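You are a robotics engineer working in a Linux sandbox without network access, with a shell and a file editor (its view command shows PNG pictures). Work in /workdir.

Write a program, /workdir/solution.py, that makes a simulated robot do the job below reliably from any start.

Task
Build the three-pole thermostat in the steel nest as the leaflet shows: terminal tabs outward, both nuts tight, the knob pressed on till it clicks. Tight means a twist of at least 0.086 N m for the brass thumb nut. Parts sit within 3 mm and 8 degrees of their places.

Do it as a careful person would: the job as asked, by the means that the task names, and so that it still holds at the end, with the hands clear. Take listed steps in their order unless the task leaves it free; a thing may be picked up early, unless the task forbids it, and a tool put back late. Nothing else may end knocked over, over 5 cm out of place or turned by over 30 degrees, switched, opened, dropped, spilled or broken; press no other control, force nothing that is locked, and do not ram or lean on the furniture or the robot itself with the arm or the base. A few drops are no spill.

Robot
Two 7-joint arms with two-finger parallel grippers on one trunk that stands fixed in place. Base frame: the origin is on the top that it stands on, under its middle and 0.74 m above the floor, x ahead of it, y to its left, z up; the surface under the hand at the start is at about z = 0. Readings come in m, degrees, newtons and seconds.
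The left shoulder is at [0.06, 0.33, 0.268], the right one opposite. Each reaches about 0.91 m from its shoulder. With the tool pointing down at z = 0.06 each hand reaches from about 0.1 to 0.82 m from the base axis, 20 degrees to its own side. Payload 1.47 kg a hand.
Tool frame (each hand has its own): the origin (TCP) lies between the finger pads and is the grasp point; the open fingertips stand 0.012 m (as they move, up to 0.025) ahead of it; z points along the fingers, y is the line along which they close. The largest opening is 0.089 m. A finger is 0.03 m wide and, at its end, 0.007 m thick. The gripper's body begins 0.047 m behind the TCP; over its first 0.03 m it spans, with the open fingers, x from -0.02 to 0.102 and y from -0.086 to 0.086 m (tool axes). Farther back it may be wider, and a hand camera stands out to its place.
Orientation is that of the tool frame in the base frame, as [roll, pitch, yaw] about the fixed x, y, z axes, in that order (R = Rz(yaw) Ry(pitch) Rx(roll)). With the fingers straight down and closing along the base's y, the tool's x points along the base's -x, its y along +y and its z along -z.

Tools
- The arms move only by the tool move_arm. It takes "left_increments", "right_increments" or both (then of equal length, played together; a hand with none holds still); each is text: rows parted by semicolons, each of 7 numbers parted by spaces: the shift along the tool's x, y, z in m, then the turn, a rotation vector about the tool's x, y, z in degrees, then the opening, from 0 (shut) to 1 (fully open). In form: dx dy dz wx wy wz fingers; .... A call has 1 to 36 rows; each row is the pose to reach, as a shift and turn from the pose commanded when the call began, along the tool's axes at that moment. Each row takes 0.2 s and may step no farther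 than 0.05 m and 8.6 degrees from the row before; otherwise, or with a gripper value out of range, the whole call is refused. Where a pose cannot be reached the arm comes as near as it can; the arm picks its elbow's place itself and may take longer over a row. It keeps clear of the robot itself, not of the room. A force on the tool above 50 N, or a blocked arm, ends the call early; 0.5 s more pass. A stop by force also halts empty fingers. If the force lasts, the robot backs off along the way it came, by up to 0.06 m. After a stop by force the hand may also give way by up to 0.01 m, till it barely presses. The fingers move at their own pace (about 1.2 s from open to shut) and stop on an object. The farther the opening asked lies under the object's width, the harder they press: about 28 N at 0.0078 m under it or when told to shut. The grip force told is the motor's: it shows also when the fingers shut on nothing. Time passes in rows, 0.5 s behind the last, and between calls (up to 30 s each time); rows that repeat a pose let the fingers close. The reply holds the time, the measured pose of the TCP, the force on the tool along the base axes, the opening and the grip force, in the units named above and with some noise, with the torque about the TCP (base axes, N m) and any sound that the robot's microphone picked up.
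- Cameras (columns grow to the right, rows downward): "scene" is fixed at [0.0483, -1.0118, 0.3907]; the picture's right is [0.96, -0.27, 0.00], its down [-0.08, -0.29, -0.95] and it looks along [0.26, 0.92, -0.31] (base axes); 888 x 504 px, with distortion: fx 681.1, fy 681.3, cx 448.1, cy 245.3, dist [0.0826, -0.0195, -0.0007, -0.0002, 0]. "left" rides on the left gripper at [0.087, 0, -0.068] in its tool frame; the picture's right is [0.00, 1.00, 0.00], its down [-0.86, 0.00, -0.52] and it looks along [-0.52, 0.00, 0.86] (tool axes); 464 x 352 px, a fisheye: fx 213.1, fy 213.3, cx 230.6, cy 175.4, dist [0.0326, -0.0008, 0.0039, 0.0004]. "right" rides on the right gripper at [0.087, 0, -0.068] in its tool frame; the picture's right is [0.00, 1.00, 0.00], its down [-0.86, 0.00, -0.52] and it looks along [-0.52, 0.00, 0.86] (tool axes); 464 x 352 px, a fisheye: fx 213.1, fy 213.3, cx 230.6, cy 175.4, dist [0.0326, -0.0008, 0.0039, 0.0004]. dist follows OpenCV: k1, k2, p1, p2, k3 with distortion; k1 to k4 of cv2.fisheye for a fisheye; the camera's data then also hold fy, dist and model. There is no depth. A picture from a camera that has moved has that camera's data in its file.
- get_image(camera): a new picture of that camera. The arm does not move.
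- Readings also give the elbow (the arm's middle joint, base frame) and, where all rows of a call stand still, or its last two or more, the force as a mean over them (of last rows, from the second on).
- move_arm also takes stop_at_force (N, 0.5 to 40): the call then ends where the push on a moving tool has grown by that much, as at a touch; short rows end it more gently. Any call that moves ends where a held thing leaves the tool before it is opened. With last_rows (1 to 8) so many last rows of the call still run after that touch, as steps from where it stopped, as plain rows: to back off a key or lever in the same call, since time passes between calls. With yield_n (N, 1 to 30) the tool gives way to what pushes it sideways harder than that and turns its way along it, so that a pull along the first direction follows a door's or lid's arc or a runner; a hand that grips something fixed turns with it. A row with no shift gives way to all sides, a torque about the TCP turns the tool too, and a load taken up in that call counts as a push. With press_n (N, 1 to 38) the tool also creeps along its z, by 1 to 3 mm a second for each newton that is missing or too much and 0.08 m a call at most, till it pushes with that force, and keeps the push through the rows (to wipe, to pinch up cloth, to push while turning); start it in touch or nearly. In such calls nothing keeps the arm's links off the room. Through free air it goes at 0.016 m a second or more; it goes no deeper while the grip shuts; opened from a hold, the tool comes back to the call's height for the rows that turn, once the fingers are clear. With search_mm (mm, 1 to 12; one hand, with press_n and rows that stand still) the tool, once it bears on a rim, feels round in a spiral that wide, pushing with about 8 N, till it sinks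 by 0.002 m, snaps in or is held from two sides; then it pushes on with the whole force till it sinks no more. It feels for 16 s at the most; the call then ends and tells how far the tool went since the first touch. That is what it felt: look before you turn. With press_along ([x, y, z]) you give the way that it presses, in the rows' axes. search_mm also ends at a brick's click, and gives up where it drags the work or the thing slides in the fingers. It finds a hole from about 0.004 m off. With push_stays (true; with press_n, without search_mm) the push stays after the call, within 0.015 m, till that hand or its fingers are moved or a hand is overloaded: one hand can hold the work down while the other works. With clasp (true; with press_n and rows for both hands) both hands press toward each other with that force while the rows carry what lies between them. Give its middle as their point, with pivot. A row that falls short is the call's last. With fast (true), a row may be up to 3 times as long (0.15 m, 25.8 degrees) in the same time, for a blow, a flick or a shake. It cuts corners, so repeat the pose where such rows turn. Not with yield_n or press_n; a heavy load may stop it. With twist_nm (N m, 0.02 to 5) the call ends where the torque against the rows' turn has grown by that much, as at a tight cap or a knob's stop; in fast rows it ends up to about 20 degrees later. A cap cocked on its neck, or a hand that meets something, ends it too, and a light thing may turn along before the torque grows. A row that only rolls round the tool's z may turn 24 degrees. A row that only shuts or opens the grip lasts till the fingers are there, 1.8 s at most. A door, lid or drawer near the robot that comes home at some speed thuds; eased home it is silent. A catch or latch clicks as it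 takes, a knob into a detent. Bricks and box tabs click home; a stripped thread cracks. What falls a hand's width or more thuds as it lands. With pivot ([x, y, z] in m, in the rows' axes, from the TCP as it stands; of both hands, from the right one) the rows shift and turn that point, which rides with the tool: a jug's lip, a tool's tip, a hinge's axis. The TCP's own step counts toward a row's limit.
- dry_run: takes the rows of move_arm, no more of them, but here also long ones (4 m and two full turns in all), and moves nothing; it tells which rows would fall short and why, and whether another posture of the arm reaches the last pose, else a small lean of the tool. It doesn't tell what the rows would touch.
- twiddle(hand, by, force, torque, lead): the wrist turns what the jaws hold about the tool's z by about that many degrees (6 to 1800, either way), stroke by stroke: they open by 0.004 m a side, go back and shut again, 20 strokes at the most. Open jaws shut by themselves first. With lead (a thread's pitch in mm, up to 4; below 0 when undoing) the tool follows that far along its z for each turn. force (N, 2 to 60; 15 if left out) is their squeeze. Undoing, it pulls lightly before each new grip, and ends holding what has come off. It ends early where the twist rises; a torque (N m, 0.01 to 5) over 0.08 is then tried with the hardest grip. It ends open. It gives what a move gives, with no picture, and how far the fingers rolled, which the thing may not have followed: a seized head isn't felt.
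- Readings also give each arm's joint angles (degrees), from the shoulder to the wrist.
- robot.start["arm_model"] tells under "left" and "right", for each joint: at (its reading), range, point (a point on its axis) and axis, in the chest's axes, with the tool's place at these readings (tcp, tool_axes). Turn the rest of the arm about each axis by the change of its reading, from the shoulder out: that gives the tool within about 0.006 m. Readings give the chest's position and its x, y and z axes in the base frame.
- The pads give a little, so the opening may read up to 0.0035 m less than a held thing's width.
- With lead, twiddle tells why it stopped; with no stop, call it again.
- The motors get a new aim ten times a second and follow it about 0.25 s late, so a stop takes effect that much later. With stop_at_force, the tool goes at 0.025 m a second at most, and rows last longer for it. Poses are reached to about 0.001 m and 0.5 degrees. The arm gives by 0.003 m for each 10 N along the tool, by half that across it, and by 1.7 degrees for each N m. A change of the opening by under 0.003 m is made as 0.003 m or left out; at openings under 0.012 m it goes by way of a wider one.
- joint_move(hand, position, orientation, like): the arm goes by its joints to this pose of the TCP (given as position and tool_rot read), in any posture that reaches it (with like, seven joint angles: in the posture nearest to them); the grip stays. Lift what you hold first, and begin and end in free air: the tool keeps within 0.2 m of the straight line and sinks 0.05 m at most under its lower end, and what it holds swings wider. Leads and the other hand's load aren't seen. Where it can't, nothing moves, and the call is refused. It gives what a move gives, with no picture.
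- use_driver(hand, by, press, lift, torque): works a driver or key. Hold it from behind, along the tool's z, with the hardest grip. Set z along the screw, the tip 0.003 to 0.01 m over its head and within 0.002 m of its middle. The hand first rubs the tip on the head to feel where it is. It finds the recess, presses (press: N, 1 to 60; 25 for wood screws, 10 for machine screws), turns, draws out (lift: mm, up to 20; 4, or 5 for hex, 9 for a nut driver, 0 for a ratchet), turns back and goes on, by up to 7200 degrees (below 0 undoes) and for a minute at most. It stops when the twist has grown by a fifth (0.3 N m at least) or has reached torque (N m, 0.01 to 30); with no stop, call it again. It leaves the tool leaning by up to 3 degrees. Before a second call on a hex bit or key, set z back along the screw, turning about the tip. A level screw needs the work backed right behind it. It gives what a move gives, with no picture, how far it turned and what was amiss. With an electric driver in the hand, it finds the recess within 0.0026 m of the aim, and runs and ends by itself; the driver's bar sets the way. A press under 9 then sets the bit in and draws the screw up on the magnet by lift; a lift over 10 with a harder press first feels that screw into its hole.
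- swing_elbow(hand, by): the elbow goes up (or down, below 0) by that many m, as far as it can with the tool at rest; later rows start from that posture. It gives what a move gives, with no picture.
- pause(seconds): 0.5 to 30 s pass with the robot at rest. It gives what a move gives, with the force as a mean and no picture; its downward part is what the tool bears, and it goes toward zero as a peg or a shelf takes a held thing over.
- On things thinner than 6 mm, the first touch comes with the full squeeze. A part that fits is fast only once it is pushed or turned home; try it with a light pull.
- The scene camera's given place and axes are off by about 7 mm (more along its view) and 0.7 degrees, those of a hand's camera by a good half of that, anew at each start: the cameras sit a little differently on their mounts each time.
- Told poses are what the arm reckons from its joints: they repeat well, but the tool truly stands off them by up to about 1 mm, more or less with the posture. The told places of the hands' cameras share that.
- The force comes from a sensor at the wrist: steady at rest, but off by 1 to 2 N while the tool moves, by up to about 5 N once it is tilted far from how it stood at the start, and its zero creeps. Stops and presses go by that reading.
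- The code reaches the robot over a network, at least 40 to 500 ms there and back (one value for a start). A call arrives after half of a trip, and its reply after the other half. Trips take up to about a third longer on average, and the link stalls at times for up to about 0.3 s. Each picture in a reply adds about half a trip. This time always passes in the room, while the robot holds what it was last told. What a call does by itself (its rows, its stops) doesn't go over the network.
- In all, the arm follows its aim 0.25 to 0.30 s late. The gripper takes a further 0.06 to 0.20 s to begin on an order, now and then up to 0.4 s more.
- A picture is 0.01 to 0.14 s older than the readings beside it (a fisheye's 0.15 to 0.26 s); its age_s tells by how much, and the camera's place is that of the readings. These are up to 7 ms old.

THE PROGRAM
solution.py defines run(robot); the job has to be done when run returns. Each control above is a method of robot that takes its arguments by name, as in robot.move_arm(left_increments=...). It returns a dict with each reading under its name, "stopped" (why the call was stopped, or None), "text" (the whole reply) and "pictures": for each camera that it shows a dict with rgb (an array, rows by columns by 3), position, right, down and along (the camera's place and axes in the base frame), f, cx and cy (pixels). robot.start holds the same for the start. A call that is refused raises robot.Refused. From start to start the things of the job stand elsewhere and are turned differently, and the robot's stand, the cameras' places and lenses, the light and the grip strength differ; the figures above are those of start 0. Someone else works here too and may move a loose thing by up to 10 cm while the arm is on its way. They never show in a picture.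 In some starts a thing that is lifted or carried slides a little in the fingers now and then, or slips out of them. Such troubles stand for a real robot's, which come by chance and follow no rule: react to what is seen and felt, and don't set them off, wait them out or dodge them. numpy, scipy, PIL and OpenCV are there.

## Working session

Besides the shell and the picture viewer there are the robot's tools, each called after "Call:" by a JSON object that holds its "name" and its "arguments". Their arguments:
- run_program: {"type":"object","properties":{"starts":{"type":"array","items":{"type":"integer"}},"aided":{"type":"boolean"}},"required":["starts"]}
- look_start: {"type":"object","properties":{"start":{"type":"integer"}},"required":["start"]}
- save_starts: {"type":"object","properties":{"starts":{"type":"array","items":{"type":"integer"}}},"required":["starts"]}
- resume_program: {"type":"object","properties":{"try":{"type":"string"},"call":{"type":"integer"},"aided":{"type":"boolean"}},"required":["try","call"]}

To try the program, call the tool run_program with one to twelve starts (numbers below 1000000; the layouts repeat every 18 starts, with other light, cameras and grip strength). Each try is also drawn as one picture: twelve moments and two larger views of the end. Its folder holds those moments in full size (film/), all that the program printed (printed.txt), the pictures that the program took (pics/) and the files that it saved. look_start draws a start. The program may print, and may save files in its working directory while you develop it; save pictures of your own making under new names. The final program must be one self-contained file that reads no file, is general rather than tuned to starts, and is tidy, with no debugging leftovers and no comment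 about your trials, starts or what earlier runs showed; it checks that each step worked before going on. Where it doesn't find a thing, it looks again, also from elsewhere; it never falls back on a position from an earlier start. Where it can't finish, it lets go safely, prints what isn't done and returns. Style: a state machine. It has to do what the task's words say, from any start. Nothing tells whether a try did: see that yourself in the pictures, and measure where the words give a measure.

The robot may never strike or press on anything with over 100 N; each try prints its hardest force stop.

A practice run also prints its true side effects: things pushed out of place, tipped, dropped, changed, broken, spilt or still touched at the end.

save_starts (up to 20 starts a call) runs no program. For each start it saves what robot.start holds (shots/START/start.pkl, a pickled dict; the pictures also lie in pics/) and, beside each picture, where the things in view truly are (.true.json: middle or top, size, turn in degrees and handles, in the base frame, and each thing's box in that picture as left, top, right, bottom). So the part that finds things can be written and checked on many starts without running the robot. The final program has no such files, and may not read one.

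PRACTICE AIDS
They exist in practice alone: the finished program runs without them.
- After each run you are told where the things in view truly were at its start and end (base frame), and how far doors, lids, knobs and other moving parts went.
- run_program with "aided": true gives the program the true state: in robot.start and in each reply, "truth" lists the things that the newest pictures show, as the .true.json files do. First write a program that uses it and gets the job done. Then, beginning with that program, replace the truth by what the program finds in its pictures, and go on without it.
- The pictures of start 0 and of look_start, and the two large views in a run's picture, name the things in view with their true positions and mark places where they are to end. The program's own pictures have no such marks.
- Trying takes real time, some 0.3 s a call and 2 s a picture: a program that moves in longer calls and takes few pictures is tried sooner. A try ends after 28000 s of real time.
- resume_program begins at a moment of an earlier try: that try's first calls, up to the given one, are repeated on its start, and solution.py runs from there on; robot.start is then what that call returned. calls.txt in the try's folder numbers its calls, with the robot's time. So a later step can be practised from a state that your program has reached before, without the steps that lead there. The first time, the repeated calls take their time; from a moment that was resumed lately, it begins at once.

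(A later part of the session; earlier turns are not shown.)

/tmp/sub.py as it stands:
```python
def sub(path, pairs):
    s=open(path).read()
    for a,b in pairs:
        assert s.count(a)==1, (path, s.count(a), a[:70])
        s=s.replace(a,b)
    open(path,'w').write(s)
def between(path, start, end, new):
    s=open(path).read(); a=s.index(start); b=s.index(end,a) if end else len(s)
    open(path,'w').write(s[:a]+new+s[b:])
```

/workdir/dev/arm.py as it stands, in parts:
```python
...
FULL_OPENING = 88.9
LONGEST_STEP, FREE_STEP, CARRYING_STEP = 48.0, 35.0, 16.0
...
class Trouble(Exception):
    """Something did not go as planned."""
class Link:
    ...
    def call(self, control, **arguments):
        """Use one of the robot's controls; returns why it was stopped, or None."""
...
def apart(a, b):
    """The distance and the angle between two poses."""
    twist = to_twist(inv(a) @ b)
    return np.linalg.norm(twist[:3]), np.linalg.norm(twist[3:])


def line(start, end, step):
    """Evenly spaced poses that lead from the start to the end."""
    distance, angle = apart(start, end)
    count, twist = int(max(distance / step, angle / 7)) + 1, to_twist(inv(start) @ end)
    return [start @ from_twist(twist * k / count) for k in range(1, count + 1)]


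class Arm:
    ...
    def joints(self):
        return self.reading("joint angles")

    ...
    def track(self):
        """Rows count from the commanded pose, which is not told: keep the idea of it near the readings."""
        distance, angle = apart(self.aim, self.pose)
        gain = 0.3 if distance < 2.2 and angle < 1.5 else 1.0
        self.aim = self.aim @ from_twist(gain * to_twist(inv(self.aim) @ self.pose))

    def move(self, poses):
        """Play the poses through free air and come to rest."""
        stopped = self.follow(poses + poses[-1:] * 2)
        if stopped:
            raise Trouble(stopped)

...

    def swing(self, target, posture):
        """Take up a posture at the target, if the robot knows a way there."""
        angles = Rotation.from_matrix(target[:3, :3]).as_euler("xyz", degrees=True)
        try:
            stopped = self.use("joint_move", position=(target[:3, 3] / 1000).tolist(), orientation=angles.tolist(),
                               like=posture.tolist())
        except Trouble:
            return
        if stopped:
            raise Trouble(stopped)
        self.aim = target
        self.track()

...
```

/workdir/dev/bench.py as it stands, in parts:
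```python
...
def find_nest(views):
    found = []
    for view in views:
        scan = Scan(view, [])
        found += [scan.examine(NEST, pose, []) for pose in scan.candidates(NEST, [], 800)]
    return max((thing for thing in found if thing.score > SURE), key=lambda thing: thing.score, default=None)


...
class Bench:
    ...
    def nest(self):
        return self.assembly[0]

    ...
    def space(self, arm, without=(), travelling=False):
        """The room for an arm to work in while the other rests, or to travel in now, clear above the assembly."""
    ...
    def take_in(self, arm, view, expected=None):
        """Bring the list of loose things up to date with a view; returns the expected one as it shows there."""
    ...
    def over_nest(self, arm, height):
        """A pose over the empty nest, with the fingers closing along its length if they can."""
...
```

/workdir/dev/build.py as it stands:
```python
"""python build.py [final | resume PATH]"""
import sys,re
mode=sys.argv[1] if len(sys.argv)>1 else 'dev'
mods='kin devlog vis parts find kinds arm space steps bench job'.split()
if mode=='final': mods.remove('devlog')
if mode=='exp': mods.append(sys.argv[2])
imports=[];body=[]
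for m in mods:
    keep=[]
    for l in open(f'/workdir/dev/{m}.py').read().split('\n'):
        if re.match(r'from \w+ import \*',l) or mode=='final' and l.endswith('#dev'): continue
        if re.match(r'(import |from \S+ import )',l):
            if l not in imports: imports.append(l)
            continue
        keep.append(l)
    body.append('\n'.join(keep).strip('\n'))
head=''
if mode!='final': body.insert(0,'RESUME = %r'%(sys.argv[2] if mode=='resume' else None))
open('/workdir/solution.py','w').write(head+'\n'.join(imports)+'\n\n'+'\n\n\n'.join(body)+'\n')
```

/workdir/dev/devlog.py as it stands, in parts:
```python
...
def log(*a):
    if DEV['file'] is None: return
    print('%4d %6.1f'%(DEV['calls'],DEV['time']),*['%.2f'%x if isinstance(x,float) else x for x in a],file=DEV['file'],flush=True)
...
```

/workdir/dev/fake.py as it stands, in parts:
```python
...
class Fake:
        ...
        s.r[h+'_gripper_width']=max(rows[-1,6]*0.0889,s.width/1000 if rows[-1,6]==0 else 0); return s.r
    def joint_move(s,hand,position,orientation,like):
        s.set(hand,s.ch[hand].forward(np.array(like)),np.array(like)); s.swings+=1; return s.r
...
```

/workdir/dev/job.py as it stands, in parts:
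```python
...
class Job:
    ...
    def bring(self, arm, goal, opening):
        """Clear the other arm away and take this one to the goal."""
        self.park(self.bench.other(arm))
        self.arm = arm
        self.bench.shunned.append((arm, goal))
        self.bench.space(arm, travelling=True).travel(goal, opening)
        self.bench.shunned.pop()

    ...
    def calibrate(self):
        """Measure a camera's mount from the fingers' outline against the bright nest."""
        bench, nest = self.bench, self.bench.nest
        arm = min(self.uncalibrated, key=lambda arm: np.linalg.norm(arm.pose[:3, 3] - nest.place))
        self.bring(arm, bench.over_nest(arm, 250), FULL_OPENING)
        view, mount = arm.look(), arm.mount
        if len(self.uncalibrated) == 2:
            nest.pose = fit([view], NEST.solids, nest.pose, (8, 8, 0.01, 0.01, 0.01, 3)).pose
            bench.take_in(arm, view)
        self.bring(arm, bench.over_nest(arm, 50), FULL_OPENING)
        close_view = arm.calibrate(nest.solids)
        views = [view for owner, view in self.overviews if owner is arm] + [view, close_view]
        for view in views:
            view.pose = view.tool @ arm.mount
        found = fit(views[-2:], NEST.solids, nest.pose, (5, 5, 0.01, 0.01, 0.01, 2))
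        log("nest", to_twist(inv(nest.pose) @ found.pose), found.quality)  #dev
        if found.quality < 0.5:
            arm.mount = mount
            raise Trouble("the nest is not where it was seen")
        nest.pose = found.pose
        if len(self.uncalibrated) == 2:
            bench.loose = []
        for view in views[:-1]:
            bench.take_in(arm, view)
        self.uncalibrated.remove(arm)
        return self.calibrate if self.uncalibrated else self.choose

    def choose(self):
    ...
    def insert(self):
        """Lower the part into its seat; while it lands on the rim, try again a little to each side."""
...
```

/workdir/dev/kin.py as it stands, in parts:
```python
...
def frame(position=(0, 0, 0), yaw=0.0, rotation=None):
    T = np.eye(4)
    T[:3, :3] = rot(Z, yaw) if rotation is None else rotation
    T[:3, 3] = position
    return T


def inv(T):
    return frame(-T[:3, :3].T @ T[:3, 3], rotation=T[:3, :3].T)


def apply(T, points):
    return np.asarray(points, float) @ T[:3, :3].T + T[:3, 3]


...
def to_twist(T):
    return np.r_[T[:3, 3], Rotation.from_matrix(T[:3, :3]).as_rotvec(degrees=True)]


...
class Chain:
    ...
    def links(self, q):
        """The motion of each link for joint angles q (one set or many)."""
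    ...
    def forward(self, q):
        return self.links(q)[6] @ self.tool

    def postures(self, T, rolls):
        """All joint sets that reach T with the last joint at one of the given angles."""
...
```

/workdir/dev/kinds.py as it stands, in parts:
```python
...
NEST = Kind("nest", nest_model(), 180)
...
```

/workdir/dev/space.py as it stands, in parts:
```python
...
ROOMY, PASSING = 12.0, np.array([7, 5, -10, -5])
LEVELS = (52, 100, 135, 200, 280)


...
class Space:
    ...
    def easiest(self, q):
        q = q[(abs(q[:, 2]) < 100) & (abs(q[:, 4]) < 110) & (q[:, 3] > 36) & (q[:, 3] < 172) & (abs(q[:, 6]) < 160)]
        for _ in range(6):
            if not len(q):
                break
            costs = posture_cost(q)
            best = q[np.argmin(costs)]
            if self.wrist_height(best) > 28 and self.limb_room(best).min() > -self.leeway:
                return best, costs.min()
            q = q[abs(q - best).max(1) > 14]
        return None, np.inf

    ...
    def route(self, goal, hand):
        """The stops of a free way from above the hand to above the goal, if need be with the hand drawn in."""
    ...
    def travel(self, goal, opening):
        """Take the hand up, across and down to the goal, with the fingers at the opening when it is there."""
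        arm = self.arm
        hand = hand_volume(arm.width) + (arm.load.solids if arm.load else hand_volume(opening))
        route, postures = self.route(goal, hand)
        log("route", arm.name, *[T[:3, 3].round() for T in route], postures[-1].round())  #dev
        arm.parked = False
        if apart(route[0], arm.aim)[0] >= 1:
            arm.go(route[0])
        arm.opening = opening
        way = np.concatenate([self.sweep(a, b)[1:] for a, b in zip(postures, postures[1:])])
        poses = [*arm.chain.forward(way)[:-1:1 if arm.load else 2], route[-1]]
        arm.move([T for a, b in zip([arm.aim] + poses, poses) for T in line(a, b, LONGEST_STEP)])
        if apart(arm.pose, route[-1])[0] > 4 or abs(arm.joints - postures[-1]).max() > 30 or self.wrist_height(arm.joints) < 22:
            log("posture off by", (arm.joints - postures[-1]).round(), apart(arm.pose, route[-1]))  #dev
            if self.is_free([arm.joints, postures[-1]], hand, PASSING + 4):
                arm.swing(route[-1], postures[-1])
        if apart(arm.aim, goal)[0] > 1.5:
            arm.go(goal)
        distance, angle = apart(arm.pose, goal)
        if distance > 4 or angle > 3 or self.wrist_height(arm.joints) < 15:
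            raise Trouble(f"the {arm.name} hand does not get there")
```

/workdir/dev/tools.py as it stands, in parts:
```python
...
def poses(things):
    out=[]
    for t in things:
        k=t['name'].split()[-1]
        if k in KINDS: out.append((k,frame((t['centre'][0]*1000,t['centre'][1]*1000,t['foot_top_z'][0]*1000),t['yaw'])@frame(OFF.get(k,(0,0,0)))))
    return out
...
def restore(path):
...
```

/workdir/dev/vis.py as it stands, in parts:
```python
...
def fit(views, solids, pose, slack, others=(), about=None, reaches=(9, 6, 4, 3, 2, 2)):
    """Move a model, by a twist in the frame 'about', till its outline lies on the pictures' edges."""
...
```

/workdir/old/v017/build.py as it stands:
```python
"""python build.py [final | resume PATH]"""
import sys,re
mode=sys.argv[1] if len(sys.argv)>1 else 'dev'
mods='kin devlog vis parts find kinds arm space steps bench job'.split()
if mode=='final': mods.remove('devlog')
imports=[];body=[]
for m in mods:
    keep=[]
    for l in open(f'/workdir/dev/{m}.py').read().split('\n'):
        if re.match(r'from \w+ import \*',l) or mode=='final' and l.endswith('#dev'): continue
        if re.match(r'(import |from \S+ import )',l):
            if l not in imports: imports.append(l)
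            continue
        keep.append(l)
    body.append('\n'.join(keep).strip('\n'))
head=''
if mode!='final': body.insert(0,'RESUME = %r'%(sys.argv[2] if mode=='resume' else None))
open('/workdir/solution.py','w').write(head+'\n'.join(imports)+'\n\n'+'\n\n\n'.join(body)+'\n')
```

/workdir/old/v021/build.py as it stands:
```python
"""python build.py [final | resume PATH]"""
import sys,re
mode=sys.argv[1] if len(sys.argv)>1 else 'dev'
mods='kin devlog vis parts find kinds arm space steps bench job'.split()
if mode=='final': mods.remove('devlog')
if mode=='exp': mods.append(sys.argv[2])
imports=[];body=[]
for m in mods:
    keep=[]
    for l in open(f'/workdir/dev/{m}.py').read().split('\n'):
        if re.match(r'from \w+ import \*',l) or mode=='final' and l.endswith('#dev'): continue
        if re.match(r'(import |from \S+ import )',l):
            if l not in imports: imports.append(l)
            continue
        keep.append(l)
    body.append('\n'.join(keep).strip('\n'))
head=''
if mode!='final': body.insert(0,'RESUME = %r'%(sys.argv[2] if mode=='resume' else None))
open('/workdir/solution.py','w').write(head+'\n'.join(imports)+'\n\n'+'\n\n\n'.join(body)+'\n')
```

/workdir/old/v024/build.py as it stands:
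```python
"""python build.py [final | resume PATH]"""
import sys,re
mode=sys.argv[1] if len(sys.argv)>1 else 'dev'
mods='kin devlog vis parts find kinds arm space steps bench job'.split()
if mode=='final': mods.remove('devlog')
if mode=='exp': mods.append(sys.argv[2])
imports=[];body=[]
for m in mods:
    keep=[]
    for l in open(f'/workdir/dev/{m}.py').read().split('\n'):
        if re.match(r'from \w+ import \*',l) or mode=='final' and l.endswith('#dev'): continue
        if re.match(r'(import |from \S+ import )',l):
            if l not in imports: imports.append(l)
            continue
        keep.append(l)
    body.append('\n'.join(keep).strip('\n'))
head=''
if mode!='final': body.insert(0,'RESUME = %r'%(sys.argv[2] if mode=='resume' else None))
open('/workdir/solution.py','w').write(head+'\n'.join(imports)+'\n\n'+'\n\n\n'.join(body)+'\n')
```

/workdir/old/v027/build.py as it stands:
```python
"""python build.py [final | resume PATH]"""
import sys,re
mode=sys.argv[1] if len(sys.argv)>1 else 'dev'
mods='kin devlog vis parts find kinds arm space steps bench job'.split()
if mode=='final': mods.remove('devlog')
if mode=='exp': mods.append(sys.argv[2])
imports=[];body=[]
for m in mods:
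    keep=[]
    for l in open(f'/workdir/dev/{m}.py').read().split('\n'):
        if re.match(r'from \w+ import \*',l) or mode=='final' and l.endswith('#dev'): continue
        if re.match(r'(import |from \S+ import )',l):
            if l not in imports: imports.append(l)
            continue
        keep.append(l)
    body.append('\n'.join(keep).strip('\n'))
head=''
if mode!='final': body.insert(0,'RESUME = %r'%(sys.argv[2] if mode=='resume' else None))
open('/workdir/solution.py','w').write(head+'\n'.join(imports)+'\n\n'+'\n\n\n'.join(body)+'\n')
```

View /tmp/a.png

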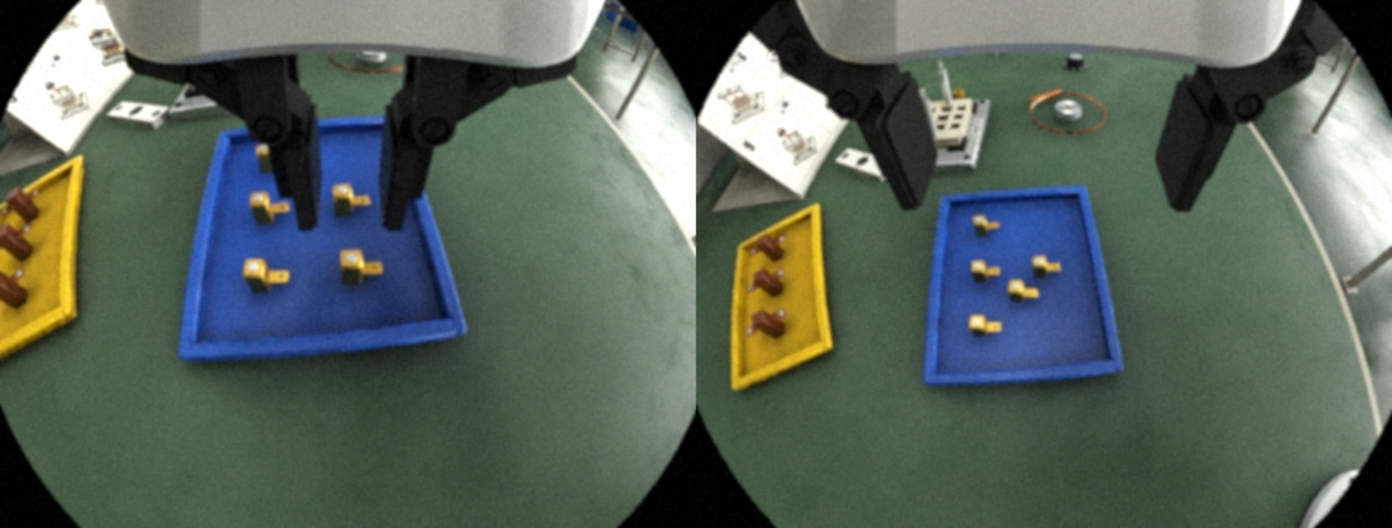

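```bash
cd /workdir/dev; cat > /tmp/e4.py <<'E'
from sub import *
sub('/workdir/dev/job.py',[
("""            nest.pose = fit([view], NEST.solids, nest.pose, (8, 8, 0.01, 0.01, 0.01, 3)).pose
            bench.take_in(arm, view)
        self.bring(arm, bench.over_nest(arm, 50), FULL_OPENING)
""","""            seen = (find_nest([view]) or nest).pose
            nest.pose = seen @ frame(yaw=180 * (apart(seen, nest.pose)[1] > 90))
            bench.take_in(arm, view)
        self.bring(arm, bench.over_nest(arm, 50), FULL_OPENING)
        bench.shunned.append((arm, arm.aim))
"""),
("""        self.uncalibrated.remove(arm)
""","""        self.uncalibrated.remove(arm)
        bench.shunned.clear()
"""),
])
sub('/workdir/dev/arm.py',[
("""    def swing(self, target, posture):""",'''    def lift_elbow(self, posture):
        """Rows leave the elbow to the arm, which lets it sink to one side: bring it up to where the posture has it."""
        planned, actual = apply(self.chain.links([posture, self.joints])[3], self.chain.points[3])[:, 2]
        if planned > actual + 15:
            log("elbow", planned - actual, self.joints.round())  #dev
            stopped = self.link.call("swing_elbow", hand=self.name, by=float(planned - actual) / 1000)
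            log("elbow now", stopped, self.joints.round(), apart(self.aim, self.pose))  #dev
            if stopped:
                raise Trouble(stopped)
            self.track()

    def swing(self, target, posture):'''),
])
sub('/workdir/dev/space.py',[
("""LEVELS = (52, 100, 135, 200, 280)
""","""LEVELS, STRETCH = (52, 100, 135, 200, 280), 12
LOWEST_JOINTS, HIGHEST_JOINTS = (-180, -180, -100, 36, -90, -30, -160), (180, 180, 100, 172, 90, 180, 160)
"""),
("""        q = q[(abs(q[:, 2]) < 100) & (abs(q[:, 4]) < 110) & (q[:, 3] > 36) & (q[:, 3] < 172) & (abs(q[:, 6]) < 160)]
""","""        \"\"\"The best of the postures. With the upper arm upright, the first joint can take over the third's turn.\"\"\"
        q = q + np.outer(q[:, 2] * (abs(q[:, 1]) < 1.5), (1, 0, -1, 0, 0, 0, 0))
        q = q[np.all((q > LOWEST_JOINTS) & (q < HIGHEST_JOINTS), axis=1)]
"""),
("""        poses = [*arm.chain.forward(way)[:-1:1 if arm.load else 2], route[-1]]
        arm.move([T for a, b in zip([arm.aim] + poses, poses) for T in line(a, b, LONGEST_STEP)])
""","""        poses = np.concatenate([arm.chain.forward(way)[:-1], [route[-1]]])
        for stretch in np.array_split(np.arange(len(way)), len(way) // (STRETCH + 1) + 1):
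            stops = poses[stretch[::-1 if arm.load else -2][::-1]]
            arm.move([T for a, b in zip([arm.aim, *stops], stops) for T in line(a, b, LONGEST_STEP)])
            arm.lift_elbow(way[stretch[-1]])
"""),
])
sub('/workdir/dev/fake.py',[("    def joint_move(s,","    def swing_elbow(s,hand,by): return s.r\n    def joint_move(s,")])
E
PYTHONPATH=/tmp python /tmp/e4.py; sed -n 1,58p kin.py | grep -A6 "def apply"
cat > /tmp/tn.py <<'E'
import sys; sys.path.insert(0,'/workdir/dev')
from tools import *
from bench import *
for d in sorted(glob.glob('/workdir/runs/02[89]_*')):
    v=restore(d+'/001_calibrate.pkl'); last=sorted(glob.glob(d+'/0*_approach.pkl'))
    true=restore(last[0]).assembly[0].pose if last else frame((380,-150,0),-90)
    n=find_nest([v]); print(d[-3:],'first',to_twist(inv(true)@v.assembly[0].pose)[[0,1,5]],'again',n and (to_twist(inv(true)@n.pose)[[0,1]],round(n.score,2)))
E
OMP_NUM_THREADS=1 python /tmp/tn.py
```

```text
def apply(T, points):
    return np.asarray(points, float) @ T[:3, :3].T + T[:3, 3]


def from_twist(v):
    return frame(v[:3], rotation=Rotation.from_rotvec(v[3:], degrees=True).as_matrix())

100 first [-5.65 -1.77  0.21] again (array([1.63, 0.18]), 0.92)
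101 first [7.18 5.28 0.08] again (array([-1.36, -4.77]), 0.91)
102 first [3.89 0.9  0.86] again (array([0.64, 0.42]), 0.93)
103 first [ 1.11 -3.4  -0.06] again (array([ 1.02, -2.31]), 0.89)
104 first [ 0.19 -2.49 -0.02] again (array([ 0.84, -2.98]), 0.95)
105 first [-5.7  -0.38  0.16] again (array([0.21, 1.27]), 0.89)
106 first [ 2.98  4.3  -0.24] again (array([2.43, 3.32]), 0.91)
107 first [ 3.16 -4.77 -0.38] again (array([2.84, 1.56]), 0.94)
108 first [-2.72  0.78 -0.27] again (array([ 2.25, -5.1 ]), 0.95)
109 first [-4.02  6.12  0.46] again (array([-2.65, -4.06]), 0.9)
110 first [-0.42  1.39 -0.23] again (array([-0.84,  1.18]), 0.9)
111 first [ 2.45 -4.12 -0.2 ] again (array([ 4.02, -0.5 ]), 0.95)
112 first [-2.77 -1.16  0.12] again (array([-1.36,  4.25]), 0.93)
113 first [-2.38 -4.66 -0.12] again (array([ 0.09, -4.48]), 0.94)
114 first [10.82 -2.82  0.11] again (array([-5.2,  1.5]), 0.88)
115 first [-2.3  -5.8  -0.08] again (array([-1.29,  3.17]), 0.83)
116 first [ 1.26 -7.02 -0.09] again (array([-2.89, -7.7 ]), 0.87)Traceback (most recent call last):
  File "/tmp/tn.py", line 5, in <module>
    v=restore(d+'/001_calibrate.pkl'); last=sorted(glob.glob(d+'/0*_approach.pkl'))
  File "/workdir/dev/tools.py", line 25, in restore
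    d=pickle.load(open(path,'rb')); v=View.__new__(View); v.__dict__.update(d)
                  ~~~~^^^^^^^^^^^
FileNotFoundError: [Errno 2] No such file or directory: '/workdir/runs/029_start117/001_calibrate.pkl'
```

```bash
cd /workdir/dev; cat > /tmp/e5.py <<'E'
from sub import *
sub('/workdir/dev/arm.py',[
("""        planned, actual = apply(self.chain.links([posture, self.joints])[3], self.chain.points[3])[:, 2]
""","""        planned, actual = (apply(self.chain.links(q)[3], self.chain.points[3])[2] for q in (posture, self.joints))
""")])
E
PYTHONPATH=/tmp python /tmp/e5.py; export OMP_NUM_THREADS=1; (timeout 570 python fake.py 0 1 2 3 4 5 6 7 8 2>&1 | grep -v "is built" | cut -c1-220 > /tmp/f1) & (timeout 570 python fake.py 9 10 11 12 13 14 15 16 17 2>&1 | grep -v "is built" | cut -c1-220 >/tmp/f2) ; wait; cat /tmp/f1 /tmp/f2
```

```text
carry: no free way for the right hand
carry: no free way for the right hand
0 t565 cpu55 sw19 swR57*shift(91,130) swR21 teR40 teR36 teR40 teL26 teL42 teL36 brL14 brL25 brL25 yoR55*shift(291,49) yoR14 caR18 brR17 nuR12 nuR19 knR5
1 t571 cpu70 sw21 swL13 teL60 teR29 teR46 teR45 teR81 teR33*shift(171,115) teR47 brR16 brR24 brR35 yoR8 caR23 brR17 nuL12 nuR42*shift(452,-124) nuR7 knR30
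2 t531 cpu46 sw23 swR39*shift(495,-177) swR73 teR26 teR45 teR28 teR40 teR38 teR37 brR16 brR26 brR26 yoL38 caL9 brR17 nuR8 nuR30 knR10
3 t584 cpu102 sw16 swR56*shift(433,-189) swR8 teR47 teR30 teR42 teR27 teR44 teR25 brR17 brR29 brR29 yoR18 caR21 brR19 nuR9 nuR85*shift(274,51) nuR12 knL44*shift(233,-68) knL3
4 t624 cpu74 sw21 swL7 teL38 teL28 teL39 teL27 teL37 teL27 brL14 brL25 brL25 yoR7 caR17 brL37*shift(220,-119) brL10 nuR40*shift(501,-358) nuR9 nuR49*shift(501,-398) nuR8 knR0
5 t610 cpu59 sw13 swL32*shift(135,-133) swL24 teL39 teL28 teL38 teL29 teL37 teL26 brL27 brL45 brL43 yoL16 caL26 brR41*shift(455,-137) brR14 nuR7 nuR25*shift(455,-97) nuR9 knR1
6 t508 cpu42 sw19 swR22 teR33 teR36 teR32 teR35 teR32 teR36 brR13 brR25 brR26 yoR8 caR15 brR66*shift(498,-308) brR12 nuR11 nuR66 knR14
7 t552 cpu34 sw22 swR57 teR42 teR30 teR39 teR30 teR36 teR27 brR16 brR28 brR31 yoL10 caL27 brL26 nuR10 nuR45 knR3
8 t604 cpu39 sw21 swR87*shift(128,134) swR20 teR39 teR40 teR41 teR35 teR45 teR36 brR15 brR28 brR28 yoR19 caR13 brL40 nuR12 nuR71 knR5
9 t596 cpu55 sw15 swL21 teL53 teL43 teR47 teR44 teR55 teR47 brR22 brL28 brL28 yoL9 caL27 brL17 nuR7 nuL82*shift(257,-81) nuL12 knL2
10 t654 cpu49 sw25 swL70*shift(485,404) swL7 teR44 teR36 teR49 teR36*shift(207,82) teR30 teR56*shift(207,82) teR43 teR60*shift(207,82) teR29 brR25 brR42 brL28 yoL10 caL23 brR74 nuR10 nuR15 knL17
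11 t571 cpu60 sw28 swR32 teR28 teR40 teR30 teR40 teR26 teR73 brR16 brR31 brR35 yoR20 caR5 brR15 nuR7 nuR40*shift(449,-98) nuR8 knL5
12 t590 cpu101 sw20 swR8 teR28 teR39 teR30 teR40 teR28 teR94 brR20 brR39 brR43 yoR10 caR8 brR39*shift(485,-252) brR16 nuR47*shift(246,67) nuR10 nuR59*shift(445,-92) nuR9 knL23
13 t544 cpu38 sw16 swL9 teL58 teL44 teL49 teR39 teR49 teR46 brR25 brR40 brL29 yoL21 caL20 brR16 nuR7 nuR42 knR3
14 t593 cpu64 sw19 swL61*shift(515,275) swL8 teL65 teR28 teR44 teR31 teR50 teR34 brR16 brR31 brR38 yoR57 caL33*shift(116,-125) caL22 brL13 nuL20 nuL30 knR5
15 t509 cpu29 sw13 swL26 teL40 teL30 teL42 teL32 teL45 teL39 brL16 brL26 brL27 yoR17 caR33 brR11 nuR8 nuR8 knR16
16 t546 cpu39 sw13 swL17 teL43 teL35 teL41 teL33 teL47 teL42 brL19 brL32 brL29 yoL14 caR20 brR54*shift(222,71) brR13 nuR8 nuR8 knR1
17 t514 cpu40 sw17 swL8 teL28 teL45 teL34 teL49 teL33 teR35 brR14 brR31 brR34 yoR12 caR10 brL40 nuL19 nuL12 knL0
```

```bash
cd /workdir/dev; export OMP_NUM_THREADS=1; timeout 200 python fake.py -v 0 2>&1 | grep -v "  q \|~\|blue\|==" | sed -n 6,26p | cut -c1-200
```

```text
   6   10.2 posture off by [-31.   3.  36.  -0. -10.   1.   7.] (0.004624994480864028, 3.4438365112438226e-06)
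   7   10.2 route left [ 320. -151.  250.] [ 320. -151.   63.] [  62.   27.   -1.  110.    0.   43. -119.]
  10   15.1 route left [ 320. -151.   63.] [240. 544. 300.] [-50. -40.   0. 139.   0.  80.   0.]
  15   25.6 elbow 23.80 [-73. -30.  48. 129.  23.  74. -58.]
  16   25.6 elbow now None [-73. -30.  48. 129.  23.  74. -58.] (0.0035727180478105263, 4.092320692833558e-05)
  17   27.9 elbow 19.61 [-76. -36.  33. 134.  20.  79. -38.]
  18   27.9 elbow now None [-76. -36.  33. 134.  20.  79. -38.] (0.0023474447962834183, 2.1691745929527255e-05)
  19   30.2 route right [ 240. -544.  300.] [ 340. -151.  250.] [ 33. -28.  -0. 140.  -0.  68.  33.]
  21   34.6 elbow 26.11 [-40. -40.  35. 138.  23.  77.   0.]
  22   34.6 elbow now None [-40. -40.  35. 138.  23.  77.   0.] (0.00391126092587894, 0.0002628948026554763)
  23   36.7 elbow 61.90 [-32. -48.  49. 137.  35.  81.   0.]
  24   36.7 elbow now None [-32. -48.  49. 137.  35.  81.   0.] (0.0035181906461858215, 0.00012901659877851806)
  24   36.7 posture off by [-65. -20.  50.  -2.  35.  12. -33.] (0.0050259866373772305, 0.00018430942682696474)
  25   36.7 route right [ 340. -151.  250.] [ 340. -151.   63.] [ 34.  -7.  -1. 157.  -0.  31.  33.]
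  28   41.6 body(222,233,-124|1.00) term(200,75,-107|1.00) term(190,31,-102|1.00) term(181,-12,-97|1.00) term(245,64,-107|1.00) term(235,21,-102|1.00) term(226,-22,-97|1.00) brid(404,64,-59|1.00) brid
  28   41.6 plan right body(222,233,-124|1.00) (8.5, 32, 35.0, 0.0) 22.50 cost 73.41 None [ 91.67 130.13   0.     0.     0.   -79.  ] leans -15.00 -15.00
  28   41.6 route right [ 340. -151.   76.] [198. 205. 124.] [ 70.  22.   1. 106.  19.  53.  78.]
  32   49.2 shown body(222,233,-124|1.00) None
  36   57.0 width 8.50 tool off [ 0.01  0.    0.    0.   -0.   -0.  ]
carry: no free way for the right hand
  36   57.0 TROUBLE no free way for the right hand
```

```bash
cd /workdir/dev; export OMP_NUM_THREADS=1; sed -i 's/(180, 180, 100, 172, 90, 180, 160)/(180, 180, 100, 177, 90, 180, 160)/' space.py; (timeout 570 python fake.py 0 1 2 3 4 5 6 7 8 2>&1 | grep -v "is built" | sed 's/te[LR][0-9]* //g; s/cpu[0-9]* //' | cut -c1-220 > /tmp/f1) & (timeout 570 python fake.py 9 10 11 12 13 14 15 16 17 2>&1 | grep -v "is built" | sed 's/te[LR][0-9]* //g; s/cpu[0-9]* //'| cut -c1-220 >/tmp/f2) ; wait; cat /tmp/f1 /tmp/f2
```

```text
carry: no free way for the right hand
carry: no free way for the right hand
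0 t565 sw19 swR57*shift(91,130) swR21 brL14 brL25 brL25 yoR55*shift(291,49) yoR14 caR18 brR17 nuR12 nuR19 knR5
1 t571 sw21 swL13 teR33*shift(171,115) brR16 brR24 brR35 yoR8 caR23 brR17 nuL12 nuR42*shift(452,-124) nuR7 knR30
2 t531 sw23 swR39*shift(495,-177) swR73 brR16 brR26 brR26 yoL38 caL9 brR17 nuR8 nuR30 knR10
3 t592 sw17 swR56*shift(433,-189) swR8 brR17 brR29 brR29 yoR18 caR21 brR19 nuR9 nuR93*shift(274,51) nuR17 knL44*shift(233,-68) knL3
4 t624 sw21 swL7 brL14 brL25 brL25 yoR7 caR17 brL37*shift(220,-119) brL10 nuR40*shift(501,-358) nuR9 nuR49*shift(501,-398) nuR8 knR0
5 t610 sw13 swL32*shift(135,-133) swL24 brL27 brL45 brL43 yoL16 caL26 brR41*shift(455,-137) brR14 nuR7 nuR25*shift(455,-97) nuR9 knR1
6 t510 sw20 swR22 brR13 brR25 brR26 yoR8 caR15 brR66*shift(498,-308) brR12 nuR11 nuR64 knR13
7 t552 sw22 swR57 brR16 brR28 brR31 yoL10 caL27 brL26 nuR10 nuR45 knR3
8 t576 sw21 swL92*shift(487,256) swL11 brR24 brR39 brR39 yoR19 caR13 brL40 nuR12 nuR77 knR4
9 t596 sw15 swL21 brR22 brL28 brL28 yoL9 caL27 brL17 nuR7 nuL82*shift(257,-81) nuL12 knL2
10 t689 sw24 swL72*shift(485,404) swL11 teR36*shift(207,82) teR56*shift(207,82) teR60*shift(207,82) brR25 brR42 brL28 yoL10 caL23 brR80*shift(491,-395) brR14 nuR9 nuR16 knL17
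11 t571 sw28 swR32 brR16 brR31 brR35 yoR20 caR5 brR15 nuR7 nuR40*shift(449,-98) nuR8 knL5
12 t590 sw20 swR8 brR20 brR39 brR43 yoR10 caR8 brR39*shift(485,-252) brR16 nuR47*shift(246,67) nuR10 nuR59*shift(445,-92) nuR9 knL23
13 t544 sw16 swL9 brR25 brR40 brL29 yoL21 caL20 brR16 nuR7 nuR42 knR3
14 t595 sw20 swL61*shift(515,275) swL8 brR16 brR31 brR38 yoR65 caL33*shift(116,-125) caL22 brL13 nuL20 nuL30 knR4
15 t509 sw13 swL26 brL16 brL26 brL27 yoR17 caR33 brR11 nuR8 nuR8 knR16
16 t546 sw13 swL17 brL19 brL32 brL29 yoL14 caR20 brR54*shift(222,71) brR13 nuR8 nuR8 knR1
17 t514 sw17 swL8 brR14 brR31 brR34 yoR12 caR10 brL40 nuL19 nuL12 knL0
```

```bash
cd /workdir/dev; python build.py
```

```text
(no output)
```

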